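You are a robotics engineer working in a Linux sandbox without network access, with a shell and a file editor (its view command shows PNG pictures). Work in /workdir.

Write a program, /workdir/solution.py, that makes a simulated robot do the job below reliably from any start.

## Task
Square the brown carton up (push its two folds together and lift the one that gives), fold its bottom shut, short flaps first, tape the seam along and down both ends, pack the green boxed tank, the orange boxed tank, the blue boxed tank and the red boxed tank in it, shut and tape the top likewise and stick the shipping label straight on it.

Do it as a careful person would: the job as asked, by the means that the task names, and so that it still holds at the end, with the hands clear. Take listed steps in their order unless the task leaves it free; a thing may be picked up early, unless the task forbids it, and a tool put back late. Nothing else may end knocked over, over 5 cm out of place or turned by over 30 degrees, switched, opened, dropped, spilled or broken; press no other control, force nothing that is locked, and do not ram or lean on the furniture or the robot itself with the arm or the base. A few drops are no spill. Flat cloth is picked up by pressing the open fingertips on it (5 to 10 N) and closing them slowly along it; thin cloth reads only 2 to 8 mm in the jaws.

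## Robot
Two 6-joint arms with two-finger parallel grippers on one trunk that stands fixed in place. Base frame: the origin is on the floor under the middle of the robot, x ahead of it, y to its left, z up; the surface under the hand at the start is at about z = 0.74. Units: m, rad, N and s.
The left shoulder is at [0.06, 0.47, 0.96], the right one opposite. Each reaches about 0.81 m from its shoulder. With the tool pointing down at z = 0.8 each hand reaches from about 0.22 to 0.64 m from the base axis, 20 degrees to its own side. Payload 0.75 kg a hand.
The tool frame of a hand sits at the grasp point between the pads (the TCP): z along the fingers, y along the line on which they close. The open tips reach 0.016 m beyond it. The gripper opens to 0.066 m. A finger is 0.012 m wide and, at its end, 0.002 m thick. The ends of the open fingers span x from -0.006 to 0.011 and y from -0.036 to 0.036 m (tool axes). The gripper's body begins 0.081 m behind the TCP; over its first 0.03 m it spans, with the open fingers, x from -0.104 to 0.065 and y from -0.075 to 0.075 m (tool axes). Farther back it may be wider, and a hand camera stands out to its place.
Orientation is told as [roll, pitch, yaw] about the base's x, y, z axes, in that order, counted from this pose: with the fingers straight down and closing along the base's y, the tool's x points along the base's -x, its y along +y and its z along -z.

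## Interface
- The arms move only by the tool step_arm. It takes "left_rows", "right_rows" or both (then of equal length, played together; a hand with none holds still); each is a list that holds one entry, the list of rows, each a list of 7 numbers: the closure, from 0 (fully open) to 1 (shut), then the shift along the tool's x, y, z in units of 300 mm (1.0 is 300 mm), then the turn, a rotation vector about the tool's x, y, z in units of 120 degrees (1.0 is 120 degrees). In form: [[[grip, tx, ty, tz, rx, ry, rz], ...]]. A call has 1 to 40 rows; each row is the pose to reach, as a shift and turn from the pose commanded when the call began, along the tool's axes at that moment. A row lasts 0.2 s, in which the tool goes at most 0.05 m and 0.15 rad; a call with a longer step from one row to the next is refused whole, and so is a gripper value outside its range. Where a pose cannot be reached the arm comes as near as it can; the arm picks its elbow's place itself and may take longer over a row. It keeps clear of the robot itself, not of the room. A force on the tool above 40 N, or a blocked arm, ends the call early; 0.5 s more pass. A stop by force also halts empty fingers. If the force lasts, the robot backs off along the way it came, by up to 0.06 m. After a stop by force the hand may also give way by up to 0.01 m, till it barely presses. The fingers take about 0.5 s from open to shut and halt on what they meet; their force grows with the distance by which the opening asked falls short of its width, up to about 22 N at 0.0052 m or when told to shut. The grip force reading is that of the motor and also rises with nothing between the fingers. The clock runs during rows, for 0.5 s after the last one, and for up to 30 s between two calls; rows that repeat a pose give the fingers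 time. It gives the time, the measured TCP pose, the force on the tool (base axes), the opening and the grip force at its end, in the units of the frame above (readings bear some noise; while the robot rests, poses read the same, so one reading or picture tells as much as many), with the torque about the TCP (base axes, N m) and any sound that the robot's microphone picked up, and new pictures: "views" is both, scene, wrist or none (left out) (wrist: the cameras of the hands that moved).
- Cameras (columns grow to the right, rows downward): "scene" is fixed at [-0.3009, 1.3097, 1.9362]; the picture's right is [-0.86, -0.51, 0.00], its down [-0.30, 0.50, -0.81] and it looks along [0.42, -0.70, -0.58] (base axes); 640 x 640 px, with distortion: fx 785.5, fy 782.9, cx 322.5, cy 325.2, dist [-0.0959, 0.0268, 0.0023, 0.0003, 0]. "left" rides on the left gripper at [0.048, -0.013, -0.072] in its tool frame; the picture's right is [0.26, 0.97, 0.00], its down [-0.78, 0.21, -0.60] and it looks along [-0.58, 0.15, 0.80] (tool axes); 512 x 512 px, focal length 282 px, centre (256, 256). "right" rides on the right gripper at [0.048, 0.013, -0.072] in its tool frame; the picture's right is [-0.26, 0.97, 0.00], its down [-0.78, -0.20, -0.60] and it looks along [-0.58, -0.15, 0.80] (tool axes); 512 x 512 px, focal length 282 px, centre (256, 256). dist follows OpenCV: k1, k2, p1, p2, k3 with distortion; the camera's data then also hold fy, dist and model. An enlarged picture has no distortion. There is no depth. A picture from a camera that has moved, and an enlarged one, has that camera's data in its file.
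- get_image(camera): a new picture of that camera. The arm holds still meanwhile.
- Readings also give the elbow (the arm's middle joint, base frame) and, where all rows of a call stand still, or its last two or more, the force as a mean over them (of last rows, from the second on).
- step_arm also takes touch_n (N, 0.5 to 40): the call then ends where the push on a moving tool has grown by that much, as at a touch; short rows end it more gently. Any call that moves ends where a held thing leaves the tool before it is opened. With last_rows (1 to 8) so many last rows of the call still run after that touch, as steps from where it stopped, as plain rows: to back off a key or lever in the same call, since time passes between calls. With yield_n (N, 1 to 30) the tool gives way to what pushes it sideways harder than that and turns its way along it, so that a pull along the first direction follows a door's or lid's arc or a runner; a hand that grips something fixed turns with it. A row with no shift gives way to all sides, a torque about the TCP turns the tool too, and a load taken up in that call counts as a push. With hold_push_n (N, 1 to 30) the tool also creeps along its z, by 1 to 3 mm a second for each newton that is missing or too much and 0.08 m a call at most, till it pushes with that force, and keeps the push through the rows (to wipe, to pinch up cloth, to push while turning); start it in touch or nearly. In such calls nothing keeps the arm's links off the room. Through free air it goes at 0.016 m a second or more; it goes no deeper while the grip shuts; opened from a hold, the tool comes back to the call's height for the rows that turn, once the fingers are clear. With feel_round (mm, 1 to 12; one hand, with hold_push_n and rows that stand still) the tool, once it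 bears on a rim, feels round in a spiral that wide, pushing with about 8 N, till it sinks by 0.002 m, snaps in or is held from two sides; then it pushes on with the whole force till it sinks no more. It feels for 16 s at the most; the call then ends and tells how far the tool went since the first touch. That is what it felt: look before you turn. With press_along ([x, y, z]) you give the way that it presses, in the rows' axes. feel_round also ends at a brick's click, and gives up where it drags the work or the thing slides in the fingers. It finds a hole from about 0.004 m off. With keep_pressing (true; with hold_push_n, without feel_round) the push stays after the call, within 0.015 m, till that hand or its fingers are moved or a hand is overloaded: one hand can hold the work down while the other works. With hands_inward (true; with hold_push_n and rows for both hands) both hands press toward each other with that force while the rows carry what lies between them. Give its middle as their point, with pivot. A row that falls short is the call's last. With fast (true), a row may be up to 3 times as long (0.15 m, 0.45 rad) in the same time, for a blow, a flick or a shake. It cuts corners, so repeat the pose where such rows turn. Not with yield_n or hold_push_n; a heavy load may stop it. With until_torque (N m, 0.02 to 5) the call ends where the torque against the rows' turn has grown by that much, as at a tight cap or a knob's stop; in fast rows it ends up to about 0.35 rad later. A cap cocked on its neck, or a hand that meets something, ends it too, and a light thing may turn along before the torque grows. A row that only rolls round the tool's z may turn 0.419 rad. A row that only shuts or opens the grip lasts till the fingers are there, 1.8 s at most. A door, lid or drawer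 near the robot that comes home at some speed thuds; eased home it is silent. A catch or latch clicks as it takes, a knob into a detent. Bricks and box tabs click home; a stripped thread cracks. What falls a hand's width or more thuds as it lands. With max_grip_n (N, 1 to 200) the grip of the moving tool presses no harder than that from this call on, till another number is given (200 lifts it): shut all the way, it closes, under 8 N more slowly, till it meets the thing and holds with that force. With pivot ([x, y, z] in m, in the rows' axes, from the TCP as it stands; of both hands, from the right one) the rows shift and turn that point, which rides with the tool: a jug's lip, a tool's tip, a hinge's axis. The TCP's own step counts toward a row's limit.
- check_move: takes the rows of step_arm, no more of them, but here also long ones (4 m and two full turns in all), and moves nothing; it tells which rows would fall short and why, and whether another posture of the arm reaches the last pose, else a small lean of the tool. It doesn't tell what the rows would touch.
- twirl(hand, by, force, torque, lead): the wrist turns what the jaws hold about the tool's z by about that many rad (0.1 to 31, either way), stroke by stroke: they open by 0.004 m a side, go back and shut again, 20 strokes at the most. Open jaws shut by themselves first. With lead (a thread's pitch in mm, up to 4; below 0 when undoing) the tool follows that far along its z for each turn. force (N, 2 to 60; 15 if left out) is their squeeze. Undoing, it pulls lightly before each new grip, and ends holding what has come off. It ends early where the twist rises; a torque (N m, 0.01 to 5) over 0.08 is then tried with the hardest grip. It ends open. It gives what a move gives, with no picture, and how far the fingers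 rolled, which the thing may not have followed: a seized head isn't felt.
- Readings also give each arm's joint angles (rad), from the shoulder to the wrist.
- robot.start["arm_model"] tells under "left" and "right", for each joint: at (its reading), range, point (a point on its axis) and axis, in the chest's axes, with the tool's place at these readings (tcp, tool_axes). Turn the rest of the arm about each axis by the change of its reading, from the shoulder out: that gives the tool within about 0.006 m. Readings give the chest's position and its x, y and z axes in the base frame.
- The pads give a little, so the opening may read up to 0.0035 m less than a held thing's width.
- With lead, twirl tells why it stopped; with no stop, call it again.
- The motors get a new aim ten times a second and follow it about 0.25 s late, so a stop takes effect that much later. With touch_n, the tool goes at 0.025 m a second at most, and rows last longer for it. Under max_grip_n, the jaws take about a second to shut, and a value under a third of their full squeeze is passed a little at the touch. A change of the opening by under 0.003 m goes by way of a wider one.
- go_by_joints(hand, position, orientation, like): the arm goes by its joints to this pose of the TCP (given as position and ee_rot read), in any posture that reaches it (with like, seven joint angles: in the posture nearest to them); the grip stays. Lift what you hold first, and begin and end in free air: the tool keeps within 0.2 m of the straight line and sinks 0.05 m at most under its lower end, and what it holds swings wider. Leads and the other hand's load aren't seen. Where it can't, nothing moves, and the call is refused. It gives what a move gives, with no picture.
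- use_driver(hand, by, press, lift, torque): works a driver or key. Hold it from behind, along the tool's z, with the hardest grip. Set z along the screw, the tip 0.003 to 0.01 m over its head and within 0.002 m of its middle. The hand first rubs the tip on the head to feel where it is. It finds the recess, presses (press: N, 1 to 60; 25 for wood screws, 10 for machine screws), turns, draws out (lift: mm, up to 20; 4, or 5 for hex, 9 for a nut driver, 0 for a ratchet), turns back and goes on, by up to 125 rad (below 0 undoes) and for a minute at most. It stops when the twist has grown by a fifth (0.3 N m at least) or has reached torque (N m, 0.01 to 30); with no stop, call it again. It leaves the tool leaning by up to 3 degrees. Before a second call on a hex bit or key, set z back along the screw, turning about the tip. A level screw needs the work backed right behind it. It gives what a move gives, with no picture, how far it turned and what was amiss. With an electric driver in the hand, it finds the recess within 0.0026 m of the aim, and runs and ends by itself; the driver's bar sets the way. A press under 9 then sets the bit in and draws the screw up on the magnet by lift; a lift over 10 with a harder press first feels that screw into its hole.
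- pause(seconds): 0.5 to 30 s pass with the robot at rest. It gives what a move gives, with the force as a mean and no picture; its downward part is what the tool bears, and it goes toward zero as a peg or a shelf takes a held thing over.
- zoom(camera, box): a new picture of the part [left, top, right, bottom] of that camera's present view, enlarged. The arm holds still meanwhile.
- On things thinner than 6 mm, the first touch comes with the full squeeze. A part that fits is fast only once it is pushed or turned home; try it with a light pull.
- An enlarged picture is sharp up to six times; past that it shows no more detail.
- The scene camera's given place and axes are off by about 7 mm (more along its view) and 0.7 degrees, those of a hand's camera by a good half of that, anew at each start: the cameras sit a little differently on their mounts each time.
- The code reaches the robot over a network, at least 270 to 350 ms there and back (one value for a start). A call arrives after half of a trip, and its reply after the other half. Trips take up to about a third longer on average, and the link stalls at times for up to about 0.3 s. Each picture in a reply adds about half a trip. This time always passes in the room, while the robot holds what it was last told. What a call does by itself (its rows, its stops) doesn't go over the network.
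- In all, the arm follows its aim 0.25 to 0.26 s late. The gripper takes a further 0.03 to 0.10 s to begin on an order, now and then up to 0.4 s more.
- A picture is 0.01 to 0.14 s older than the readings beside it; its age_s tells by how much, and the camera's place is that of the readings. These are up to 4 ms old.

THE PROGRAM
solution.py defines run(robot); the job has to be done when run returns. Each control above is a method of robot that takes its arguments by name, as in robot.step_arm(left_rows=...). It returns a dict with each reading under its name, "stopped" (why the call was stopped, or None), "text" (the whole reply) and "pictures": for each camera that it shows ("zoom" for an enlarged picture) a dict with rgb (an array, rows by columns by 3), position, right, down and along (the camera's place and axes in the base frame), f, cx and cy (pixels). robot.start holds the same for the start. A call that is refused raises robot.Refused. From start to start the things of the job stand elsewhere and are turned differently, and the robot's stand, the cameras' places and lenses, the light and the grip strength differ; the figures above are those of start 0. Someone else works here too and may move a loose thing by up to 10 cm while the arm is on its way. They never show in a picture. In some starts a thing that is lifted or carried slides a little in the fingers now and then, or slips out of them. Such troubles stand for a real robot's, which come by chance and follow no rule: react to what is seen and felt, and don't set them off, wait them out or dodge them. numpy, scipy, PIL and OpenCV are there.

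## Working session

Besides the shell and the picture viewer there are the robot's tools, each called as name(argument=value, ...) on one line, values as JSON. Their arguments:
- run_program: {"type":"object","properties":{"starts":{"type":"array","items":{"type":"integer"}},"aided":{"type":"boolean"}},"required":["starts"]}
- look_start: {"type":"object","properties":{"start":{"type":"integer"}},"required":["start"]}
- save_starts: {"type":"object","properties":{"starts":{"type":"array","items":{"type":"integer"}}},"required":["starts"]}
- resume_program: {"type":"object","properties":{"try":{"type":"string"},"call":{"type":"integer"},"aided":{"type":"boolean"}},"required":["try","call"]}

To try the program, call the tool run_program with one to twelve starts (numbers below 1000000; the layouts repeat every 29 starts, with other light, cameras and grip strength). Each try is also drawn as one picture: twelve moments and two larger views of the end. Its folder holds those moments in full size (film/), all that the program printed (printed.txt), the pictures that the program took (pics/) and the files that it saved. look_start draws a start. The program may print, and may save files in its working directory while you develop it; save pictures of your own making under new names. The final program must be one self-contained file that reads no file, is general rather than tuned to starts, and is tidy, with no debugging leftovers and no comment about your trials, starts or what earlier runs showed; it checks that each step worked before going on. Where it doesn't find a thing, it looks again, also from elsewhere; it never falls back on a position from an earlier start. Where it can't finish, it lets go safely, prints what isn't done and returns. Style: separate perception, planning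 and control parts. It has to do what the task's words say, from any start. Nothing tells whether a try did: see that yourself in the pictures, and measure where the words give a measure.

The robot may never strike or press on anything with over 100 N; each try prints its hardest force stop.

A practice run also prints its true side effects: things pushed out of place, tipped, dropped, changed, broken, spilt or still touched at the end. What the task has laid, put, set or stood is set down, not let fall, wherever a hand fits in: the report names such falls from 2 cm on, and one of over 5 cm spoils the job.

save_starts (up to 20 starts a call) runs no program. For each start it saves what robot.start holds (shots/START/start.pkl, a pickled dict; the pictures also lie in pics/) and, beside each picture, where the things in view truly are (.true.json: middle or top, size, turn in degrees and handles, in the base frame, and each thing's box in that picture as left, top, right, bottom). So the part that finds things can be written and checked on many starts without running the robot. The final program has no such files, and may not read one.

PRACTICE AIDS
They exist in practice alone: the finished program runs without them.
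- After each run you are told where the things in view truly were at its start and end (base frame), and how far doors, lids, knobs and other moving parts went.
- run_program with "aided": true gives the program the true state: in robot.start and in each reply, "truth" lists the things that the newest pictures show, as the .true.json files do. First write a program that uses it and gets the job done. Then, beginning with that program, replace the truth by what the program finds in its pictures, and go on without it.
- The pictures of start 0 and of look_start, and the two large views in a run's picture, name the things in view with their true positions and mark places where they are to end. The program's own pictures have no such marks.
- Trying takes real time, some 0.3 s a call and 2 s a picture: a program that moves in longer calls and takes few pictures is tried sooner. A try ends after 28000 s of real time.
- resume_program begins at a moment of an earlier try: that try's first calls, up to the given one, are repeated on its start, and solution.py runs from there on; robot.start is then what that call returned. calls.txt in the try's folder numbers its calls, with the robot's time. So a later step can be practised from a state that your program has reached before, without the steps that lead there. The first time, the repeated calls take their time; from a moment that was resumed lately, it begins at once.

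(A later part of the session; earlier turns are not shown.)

```bash
cd /workdir && ls && ls src exp sim && wc -l src/* exp/dev.py sim/replica.py && cat src/c_control.py
```

```text
camview.py
dry.py
exp
last.sh
loc.py
mk.sh
mont.py
pics
runs
shots
show_truth.py
sim
solution.py
src
start0
viz.py
exp:
calib.py
ctl0.py
dev.py
dyn.py
fitcal.py
fitdyn.py
fitk.py
fitkin.py
gun1.py
gun2.py
gun3.py
recs.py
shape.py
sq1.py
sq2.py
sq3.py
sq4.py
sq5.py
sq6.py
sq7.py
sq8.py

sim:
layouts.json
mklayouts.py
replica.py

src:
a_geometry.py
c_control.py
  153 src/a_geometry.py
  188 src/c_control.py
   80 exp/dev.py
  189 sim/replica.py
  610 total


# ======================================================================
# Control: the arms
# ======================================================================

CAMERA_MOUNT = {"left": pose([0.0485, -0.013, -0.0725], turn([-0.5437, -0.418, 1.265])),
                "right": pose([0.0482, 0.013, -0.072], turn([-0.4476, -0.5825, 1.76]))}
STIFFNESS = np.array([62, 240, 210, 78, 37, 12.0])               # N m / rad
SAG_STIFFNESS = np.array([43, 380, 330, 60, 150, 30])            # the same, against the arm's own weight
FRICTION_PLAY = np.array([0.003, 0.011, 0.009, 0.001, 0.0, 0.003])  # rad by which friction holds a joint back
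LINK_MASSES = ((1, 0.79, (0.02, 0, 0.2)), (2, 0.73, (0, 0, 0.186)), (5, 0.72, (-0.008, 0, 0.1)))
ROW_TIME, ROW_SHIFT, ROW_TURN, CALL_ROWS = 0.2, 0.0495, 0.148, 40
FULL_OPENING = 0.066


def joint_torques(frames, point, force, last=5):
    """Joint torques caused by a force at a point of link `last`."""
    torques = np.zeros(6)
    for j in range(last + 1):
        torques[j] = np.cross(point - frames[j][:3, 3], force) @ (frames[j][:3, :3] @ JOINT_AXIS[j])
    return torques


class Arm:
    """One arm: what it reads, where it truly is, and what to command to get it somewhere."""

    def __init__(self, hand, reply):
        self.hand = hand
        self.zero = np.zeros(6)             # true minus read joint angles
        self.mount = CAMERA_MOUNT[hand]
        self.play = FRICTION_PLAY.copy()
        self.side = np.zeros(6)             # the way each joint moved last
        self.trim = np.zeros(6)             # learnt correction of the command
        self.load = (0.0, np.zeros(3))      # mass held and its centre in the tool frame
        self.push = np.zeros(3)             # force that the tool is to exert
        self.opening = FULL_OPENING
        self.read(reply)
        self.aim = self.q.copy()
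        self.command = forward(hand, self.reading)

    def read(self, reply):
        self.reading = joints_from_reading(self.hand, reply[self.hand + "_joint angles"])
        self.width = reply[self.hand + "_width"]
        self.force = np.array(reply[self.hand + "_ft_force"])

    @property
    def q(self):
        return self.reading + self.zero

    @property
    def tool(self):
        return forward(self.hand, self.q)

    @property
    def goal(self):
        return forward(self.hand, self.aim)

    def command_for(self, q, side, push):
        frames = link_frames(self.hand, q)
        own = sum(joint_torques(frames, apply(frames[link], centre), -9.81 * mass * EZ, link)
                  for link, mass, centre in LINK_MASSES)
        outer = joint_torques(frames, apply(frames[-1], self.load[1]), 9.81 * self.load[0] * EZ)
        outer += joint_torques(frames, frames[-1][:3, 3], push)
        return forward(self.hand, q - self.zero - own / SAG_STIFFNESS + outer / STIFFNESS + side * self.play + self.trim)

    def rows_for(self, tools, pushes):
        """(joint aim, friction side, command) for each wanted tool pose."""
        q, side, rows = self.aim, self.side, []
        for tool, push in zip(tools, pushes):
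            after, _ = nearest_posture(self.hand, tool, q)
            side = np.clip(side + (after - q) / 0.002, -1, 1)
            q = after
            rows.append((q, side, self.command_for(q, side, push)))
        return rows


class Rig:
    """Both arms and the cameras."""

    def __init__(self, robot):
        self.robot = robot
        self.arms = {hand: Arm(hand, robot.start) for hand in HANDS}

    def __getitem__(self, hand):
        return self.arms[hand]

    def take(self, reply):
        for arm in self.arms.values():
            arm.read(reply)
        return reply

    def jump(self, hand, tool, like=None):
        """Go by the joints; afterwards the commanded pose is known exactly."""
        arm = self[hand]
        q = postures(hand, tool)[0][0] if like is None else nearest_posture(hand, tool, like)[0]
        arm.trim, arm.push = np.zeros(6), np.zeros(3)
        side = np.clip(arm.side + (q - arm.aim) / 0.002, -1, 1)
        command = arm.command_for(q, side, arm.push)
        self.take(self.robot.go_by_joints(hand=hand, position=command[:3, 3].tolist(),
                                          orientation=rotation_to_reading(command[:3, :3]),
                                          like=joints_to_reading(hand, q)))
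        arm.aim, arm.side, arm.command = q, side, command

    def move(self, paths, speed=0.2, spin=0.65, opening=None, push=None, rest=0, **options):
        """Lead the hands through their lists of tool poses, in step. Returns why it stopped, or None."""
        paths = {hand: [path] if isinstance(path, np.ndarray) else list(path) for hand, path in paths.items()}
        for hand, width in (opening or {}).items():
            self[hand].opening = width
            paths.setdefault(hand, [self[hand].goal] * max(map(len, paths.values()), default=1))
        tools = sample_paths({hand: [self[hand].goal] + path for hand, path in paths.items()}, speed, spin)
        rows = {}
        for hand, path in tools.items():
            arm = self[hand]
            wanted = np.asarray((push or {}).get(hand, arm.push), float)
            rows[hand] = arm.rows_for(path, [wanted] * len(path))
            rows[hand] += rows[hand][-1:] * rest
            arm.push = wanted
        return self.play(self.split(rows), options)

    def split(self, rows):
        """Cut rows that are longer than the robot takes."""
        out = {hand: [] for hand in rows}
        last = {hand: self[hand].command for hand in rows}
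        for step in zip(*rows.values()):
            step = dict(zip(rows, step))
            gaps = np.array([apart(last[hand], row[2]) for hand, row in step.items()])
            parts = int((gaps / [ROW_SHIFT, ROW_TURN]).max()) + 1
            for hand, (q, side, command) in step.items():
                out[hand] += [(q, side, blend(last[hand], command, (k + 1) / parts)) for k in range(parts)]
                last[hand] = command
        return out

    def play(self, rows, options):
        for first in range(0, len(next(iter(rows.values()))), CALL_ROWS):
            part = {hand: all_rows[first:first + CALL_ROWS] for hand, all_rows in rows.items()}
            arguments = {}
            for hand, some in part.items():
                back, closure = inverse(self[hand].command), float(1 - self[hand].opening / FULL_OPENING)
                steps = [back @ command for _, _, command in some]
                arguments[hand + "_rows"] = [[[closure, *(step[:3, 3] / 0.3).tolist(),
                                               *(turn_vector(step[:3, :3]) / (120 * DEG)).tolist()] for step in steps]]
            stopped = self.take(self.robot.step_arm(**arguments, **options))["stopped"]
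            for hand, some in part.items():
                arm = self[hand]
                if stopped:
                    arm.command = command_after_stop(arm, [row[2] for row in some], stopped)
                    arm.aim, arm.side = arm.q, some[-1][1]
                else:
                    arm.aim, arm.side, arm.command = some[-1]
            if stopped:
                return stopped
        return None

    def settle(self, *hands, within=0.0012, tries=3):
        """In free air, bring the hands onto their goals by the readings."""
        for _ in range(tries):
            off = [hand for hand in hands if apart(self[hand].tool, self[hand].goal)[0] > within]
            if not off:
                return
            for arm in map(self.arms.get, off):
                short = arm.aim - arm.q
                arm.trim = arm.trim + short
                arm.side = np.where(np.abs(short) > 0.002, np.sign(short), arm.side)
            self.move({hand: self[hand].goal for hand in off})


def sample_paths(paths, speed, spin):
    """One pose a row for each hand, at an even pace along paths with equally many corners."""
    times = [0.0]
    for k in range(1, len(next(iter(paths.values())))):
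        gaps = np.array([apart(path[k - 1], path[k]) for path in paths.values()])
        times.append(times[-1] + (gaps / [speed, spin]).max() + 1e-6)
    count = int(np.ceil(times[-1] / ROW_TIME))
    places = np.interp(np.linspace(0, times[-1], count + 1)[1:], times, np.arange(len(times)))
    legs = np.minimum(places.astype(int), len(times) - 2)
    return {hand: [blend(path[k], path[k + 1], place - k) for k, place in zip(legs, places)]
            for hand, path in paths.items()}


def command_after_stop(arm, commands, why):
    """Where the robot has put the commanded pose after a call that ended early."""
    here = forward(arm.hand, arm.reading)
    if "row's line" not in why:
        return here
    corners = [arm.command] + commands
    line = [blend(a, b, share) for a, b in zip(corners, corners[1:]) for share in np.linspace(0, 1, 11)]
    return min(line, key=lambda command: np.linalg.norm(command[:3, 3] - here[:3, 3]))
```

```bash
cd /workdir && cat src/a_geometry.py && cat exp/dev.py && cat exp/sq6.py && cat mk.sh
```

```text
import cv2
import numpy as np
from scipy.optimize import least_squares
from scipy.spatial.transform import Rotation

# ======================================================================
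# Geometry
# ======================================================================

EX, EY, EZ = np.eye(3)
DEG = np.pi / 180


def unit(v):
    v = np.asarray(v, float)
    return v / np.linalg.norm(v)


def turn(vector):
    """Rotation matrix of a rotation vector."""
    return cv2.Rodrigues(np.asarray(vector, float))[0]


def turn_vector(matrix):
    return Rotation.from_matrix(matrix).as_rotvec()


def pose(position=(0, 0, 0), rotation=None):
    out = np.eye(4)
    out[:3, 3] = position
    if rotation is not None:
        out[:3, :3] = rotation
    return out


def inverse(frame):
    return pose(-frame[:3, :3].T @ frame[:3, 3], frame[:3, :3].T)


def apply(frame, points):
    return np.asarray(points, float) @ frame[:3, :3].T + frame[:3, 3]


def shifted(frame, offset):
    return pose(frame[:3, 3] + offset, frame[:3, :3])


def about(point, vector):
    """The motion that turns by a rotation vector about a point."""
    point, rotation = np.asarray(point, float), turn(vector)
    return pose(point - rotation @ point, rotation)


def axes(z, x=None, y=None):
    """Rotation with the given z axis, and its x or y axis as near as may be to the given one."""
    z = unit(z)
    if x is None:
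        x = np.cross(y, z)
    x = unit(np.asarray(x, float) - z * (z @ x))
    return np.c_[x, np.cross(z, x), z]


def blend(a, b, share):
    step = turn_vector(a[:3, :3].T @ b[:3, :3])
    return pose(a[:3, 3] + share * (b[:3, 3] - a[:3, 3]), a[:3, :3] @ turn(share * step))


def apart(a, b):
    """Distance and angle between two poses."""
    return (np.linalg.norm(a[:3, 3] - b[:3, 3]),
            np.linalg.norm(turn_vector(a[:3, :3].T @ b[:3, :3])))


def wrap(angle, period=2 * np.pi):
    return (angle + period / 2) % period - period / 2


def heading(azimuth, dip=0.0):
    """Unit vector with this azimuth that points `dip` below the horizon."""
    return np.array([np.cos(azimuth) * np.cos(dip), np.sin(azimuth) * np.cos(dip), -np.sin(dip)])


# ======================================================================
# Arm kinematics
# ======================================================================

HANDS = ("left", "right")
SHOULDER = {"left": np.array([0.06, 0.47, 0.96]), "right": np.array([0.06, -0.47, 0.96])}
UPPER_ARM, ELBOW_BEND, FOREARM, HAND_LENGTH = 0.30585, 0.19596, 0.3, 0.1997
JOINT_LOW = np.array([-3.054, -1.815, 0.2, -3.054, -1.832, -3.054])
JOINT_HIGH = np.array([3.054, 1.221, 3.106, 3.054, 2.199, 3.054])
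JOINT_SIGN = {"left": np.array([-1, 1, 1, -1, 1, -1]), "right": np.ones(6)}
JOINT_AXIS = (EZ, EY, EY, EZ, EY, EZ)
LINK = (np.zeros(3), UPPER_ARM * np.array([np.sin(ELBOW_BEND), 0, np.cos(ELBOW_BEND)]),
        FOREARM * EZ, np.zeros(3), np.zeros(3), HAND_LENGTH * EZ)


def joints_from_reading(hand, angles):
    return np.delete(np.asarray(angles, float), 2) * JOINT_SIGN[hand]


def joints_to_reading(hand, q):
    return np.insert(q * JOINT_SIGN[hand], 2, 0.0).tolist()


def link_frames(hand, q):
    """Frames of the six links, each at its joint, and that of the tool."""
    position, rotation, frames = SHOULDER[hand], np.eye(3), []
    for angle, axis, link in zip(q, JOINT_AXIS, LINK):
        rotation = rotation @ turn(axis * angle)
        frames.append(pose(position, rotation))
        position = position + rotation @ link
    return frames + [pose(position, rotation)]


def forward(hand, q):
    return link_frames(hand, q)[-1]


def postures(hand, tool):
    """Both wrist postures for a tool pose, and the reach that is left over (below 0: too far)."""
    wrist = tool[:3, 3] - HAND_LENGTH * tool[:3, 2] - SHOULDER[hand]
    distance = np.linalg.norm(wrist)
    bend = np.arccos(np.clip((distance ** 2 - UPPER_ARM ** 2 - FOREARM ** 2) / (2 * UPPER_ARM * FOREARM), -1, 1))
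    lean = np.arctan2(np.hypot(wrist[0], wrist[1]), wrist[2])
    lean -= np.arctan2(FOREARM * np.sin(bend), UPPER_ARM + FOREARM * np.cos(bend))
    arm = [np.arctan2(wrist[1], wrist[0]), lean - ELBOW_BEND, bend + ELBOW_BEND]
    r = (turn(EZ * arm[0]) @ turn(EY * (arm[1] + arm[2]))).T @ tool[:3, :3]
    roll, pitch, spin = np.arctan2(r[1, 2], r[0, 2]), np.arccos(np.clip(r[2, 2], -1, 1)), np.arctan2(r[2, 1], -r[2, 0])
    both = [np.array(arm + [roll, pitch, spin]), np.array(arm + [wrap(roll + np.pi), -pitch, wrap(spin + np.pi)])]
    return both, UPPER_ARM + FOREARM - distance


def nearest_posture(hand, tool, near):
    """Joint angles for a tool pose that continue from `near`; they may lie out of range."""
    both, spare = postures(hand, tool)
    both = [near + wrap(q - near) for q in both]
    return min(both, key=lambda q: np.abs(q - near).sum()), spare


def joint_room(q):
    return min((q - JOINT_LOW).min(), (JOINT_HIGH - q).min())


TOOL_DOWN = np.diag([-1.0, 1.0, -1.0])


def rotation_from_reading(rpy):
    return Rotation.from_euler("xyz", rpy).as_matrix() @ TOOL_DOWN


def rotation_to_reading(rotation):
    return Rotation.from_matrix(rotation @ TOOL_DOWN).as_euler("xyz").tolist()

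# ---------------- development harness ----------------
import pickle,time,traceback
np.set_printoptions(precision=4,suppress=True,linewidth=200)
LOG=open('log.txt','w')
def log(*a): print(*a,file=LOG,flush=True)
OFF={'left':np.array([0.0185,-0.0075,0.009,-0.022,0.0215,0.013]),'right':np.array([-0.0135,-0.003,0.004,0.02,0.019,0.025])}
SCENE={'position': np.array([-0.3009,  1.3097,  1.9362]), 'right': np.array([-0.8591, -0.5118,  0.    ]), 'down': np.array([-0.2992,  0.5022, -0.8113]), 'along': np.array([ 0.4152, -0.697 , -0.5846]), 'f': 785.5, 'cx': 322.5, 'cy': 325.2,'rgb':np.zeros((640,1))}
def aim(az,dip,roll=0): return axes(heading(az*DEG,dip*DEG),x=heading(az*DEG,(dip+90)*DEG))@turn(EZ*roll*DEG)
def at_pt(P,R,pt=(0.003,0,0.016)): return pose(np.asarray(P)-R@np.asarray(pt),R)
def mm(v,n=0): return np.round(np.asarray(v)*1000,n) if n else np.round(np.asarray(v)*1000).astype(int)
def truth_line(T):
    def one(t):
        n=t['name'].replace('brown carton','').replace('bottom flap','b').replace('top flap','t').replace(' wall','w').replace('front ','F').replace('back ','B').replace('left ','L').replace('right ','R').strip()
        return n+' '+(str(t['now']) if 'now' in t else f"{mm(t['centre'])} y{t.get('yaw')} t{t.get('tilt')}")
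    return '|'.join(one(t) for t in sorted(T or [],key=lambda t:t['name']) if (t['name'].startswith('brown') or 'tape' in t['name'] or 'label' in t['name']) and 'inside' not in t['name'])
class Rec:
    def __init__(s,robot,n=0):
        s._r=robot; s.start=robot.start; s.Refused=robot.Refused; s.n=n; s.f=open('rec.pkl','wb'); s.last=robot.start; s.rig=None; s.time=0
    def __getattr__(s,name):
        def call(**k):
            s.n+=1
            r=getattr(s._r,name)(**k); s.last=r; s.time=r.get('time',s.time)
            d={a:b for a,b in r.items() if a!='pictures'}; d.update(n=s.n,call=name,args=k,wall=time.time(),pics={c:{a:b for a,b in p.items() if a!='rgb'} for c,p in (r.get('pictures') or {}).items()})
            pickle.dump(d,s.f); s.f.flush()
            if r.get('stopped'): log('  STOP',s.n,r['stopped'][:110])
            for l in r.get('text','').split('\n'):
                if any(w in l for w in('sound','heard','microph')): log('  HEARD',s.n,l)
            return r
        return call
def say(g,*hs,tag=''):
    log(g.robot.n,g.robot.time,tag,*[f"{h[0]} tip {mm(apply(g[h].tool,[0.003,0,0.016]))} err {mm((g[h].tool-g[h].goal)[:3,3],1)} F {g[h].force.round(0)} w {g[h].width}" for h in hs])
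def state(g): log('     ',truth_line(g.robot.last.get('truth')))
def zoomat(g,cam,p,P,size):
    d=np.array(P)-p['position']; z=d@p['along']
    c=np.array([p['cx']+p['f']*(d@p['right'])/z,p['cy']+p['f']*(d@p['down'])/z]); h=size/2*p['f']/z
    W=p['rgb'].shape[0]; h=int(min(h,W/2-1)); c=np.clip(c,h,W-h).astype(int).tolist()
    return g.robot.zoom(camera=cam,box=[c[0]-h,c[1]-h,c[0]+h,c[1]+h])['pictures']['zoom']
def shot(g,P=(0.44,0,0.82),size=0.55):
    p=zoomat(g,'scene',SCENE,P,size); state(g); pickle.dump(dict(n=g.robot.n,rgb=p['rgb']),CAMS); CAMS.flush()
def mark(g,name,extra=None):
    log('MARK',name,g.robot.n)
    pickle.dump(dict(n=g.robot.n,arms={h:vars(a) for h,a in g.arms.items()},extra=extra),open(f'mark_{name}.pkl','wb'))
def begin(robot):
    st=pickle.loads(RESUME) if RESUME else None
    g=Rig(Rec(robot,st['n'] if st else 0)); g.extra=st['extra'] if st else None
    for h in HANDS:
        if st: vars(g[h]).update(st['arms'][h])
        else: g[h].zero=OFF[h]; g[h].aim=g[h].q
    return g
def tr(g,name):
    return next((t for t in g.robot.last.get('truth') or [] if t['name']==name),None)
def wall_angle(g):
    for n in('left','right','back'):
        t=tr(g,f'brown carton {n} wall')
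        if t: return round(180-t['now'],1) if n=='back' else t['now']
MOUNTFIX={'left':[.0025,-.008,-.0035,0,.0045,.004],'right':[.0027,-.002,.005,.004,-.001,0]}
def view_pose(h,target,az,dip,dist,xaz,px=(0,-0.4)):
    """tool pose whose camera sees target along (az,dip) at normalised pixel px; tool z leans toward azimuth xaz"""
    m=CAMERA_MOUNT[h]; ray=unit(m[:3,:3]@[px[0],px[1],1]); d=heading(az*DEG,dip*DEG)
    R=axes(d,x=heading(xaz*DEG,0)*-1 if dip>60 else -EZ)@axes(ray,x=EX).T
    return pose(np.asarray(target)-dist*d-R@m[:3,3],R)
CAMS=open('cams.pkl','wb')
def look(g,h,zoom=None):
    p=g.robot.get_image(camera=h)['pictures'][h] if zoom is None else g.robot.zoom(camera=h,box=list(zoom))['pictures']['zoom']
    f=MOUNTFIX[h]; pickle.dump(dict(n=g.robot.n,cam=g[h].tool@CAMERA_MOUNT[h]@pose(f[:3],turn(f[3:])),tool=g[h].tool,**{k:p[k] for k in('rgb','f','cx','cy')}),CAMS); CAMS.flush()
    return p
ROLLER=np.array([0.141,-0.05,0.0]); ROLL=np.array([0.031,0.009,0.0])
def ring(c,r,zs): return [c+[r*np.cos(a),r*np.sin(a),z] for a in np.arange(0,6.28,0.3) for z in zs]
GUNPTS=np.array(ring(ROLLER,0.012,(-0.029,0.027))+ring(ROLL,0.0535,(-0.026,0.025))+[[-0.041,y,-0.029] for y in(-0.034,0.021)])
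def gun_rot(az,psi):
    """travel azimuth az, handle psi above the travel direction"""
    t=heading(az*DEG); x=-(np.cos(psi*DEG)*t+np.sin(psi*DEG)*EZ); return axes(np.cross(EZ,t),x=x)
def gun_line(g,G=None):
    t=tr(g,'red tape gun')
    if not t: return 'gun ?'
    s=f"gun {mm(t['centre'])} y{t['yaw']} t{t['tilt']}"
    if G is not None:
        I=inverse(g['right'].tool@G); s+=f" off c{mm(apply(I,t['centre']))} h{mm(apply(I,t['handles'][0])-[-0.0935,-0.018,0])}"
    return s
def run(robot):
    g=begin(robot)
    c=tr(g,'brown carton'); M=pose([*c['centre'][:2],0],turn(EZ*(c['yaw']+90)*DEG)); u=M[:3,1]
    R={'left':aim(-90,72,180),'right':aim(90,73,0)}; pt={'left':[0.008,0,0.016],'right':[-0.002,0,0.016]}
    X=-0.003
    def T(h,y,z): return M@at_pt([X,y,z],R[h],pt[h])
    def pts(tag=''):
        c=tr(g,'brown carton'); log(g.robot.n,tag,*[f"{mm(apply(g[h].tool,pt[h]),1)} F{g[h].force.round()}" for h in HANDS]); state(g)
    g.jump('left',T('left',0.133,0.80)); g.jump('right',T('right',-0.295,0.80))
    g.move({'left':T('left',0.133,0.75),'right':T('right',-0.295,0.752)})
    g.move({'left':T('left',0.133,0.740),'right':T('right',-0.295,0.7445)},speed=0.02); pts('down')
    yl=apply(inverse(M)@g['left'].tool,pt['left'])[1]
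    g.move({'right':T('right',yl-0.408,0.746)},speed=0.03); pts('in')
    g.move({h:g[h].goal for h in HANDS},push={'left':-u*18,'right':u*20}); pts('push')
    yl=apply(inverse(M)@g['left'].tool,pt['left'])[1]; yb=yl-0.25
    last=2
    for th,f in ((10,20),(18,8),(30,3),(45,1),(60,0),(75,0),(90,0)):
        path=[T('right',yb-0.16*np.cos(a*DEG)-0.003*np.sin(a*DEG),0.743+0.16*np.sin(a*DEG)-0.003-0.012*(a/90)**2) for a in np.linspace(last,th,4)[1:]]; last=th
        g.move({'right':path,'left':[g['left'].goal]*3},speed=0.04,push={'right':f*u,'left':-0.9*f*u}); pts(th)
        if th in(45,90): shot(g); mark(g,f'th{th}',dict(yb=yb))
    g.robot.pause(seconds=2); pts('held')
    g.move({'right':shifted(g['right'].goal,[0,-0.03,-0.003])},speed=0.02); pts('back 30')
    g.move({'right':shifted(g['right'].goal,[0,-0.04,-0.013])},speed=0.02); pts('back 70')
    g.move({'right':shifted(g['right'].goal,[0,-0.05,-0.04])},speed=0.03); pts('back 120')
    g.robot.pause(seconds=3); shot(g)
#!/bin/bash
# mk.sh exp [markfile]
cd /workdir
cat src/a_geometry.py src/c_control.py exp/dev.py > solution.py
if [ -n "$2" ]; then python3 -c "print('RESUME=',repr(open('$2','rb').read()))" >> solution.py; python3 -c "import pickle;print('resume at call',pickle.load(open('$2','rb'))['n'])"; else echo "RESUME=None" >> solution.py; fi
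cat exp/$1.py >> solution.py
```

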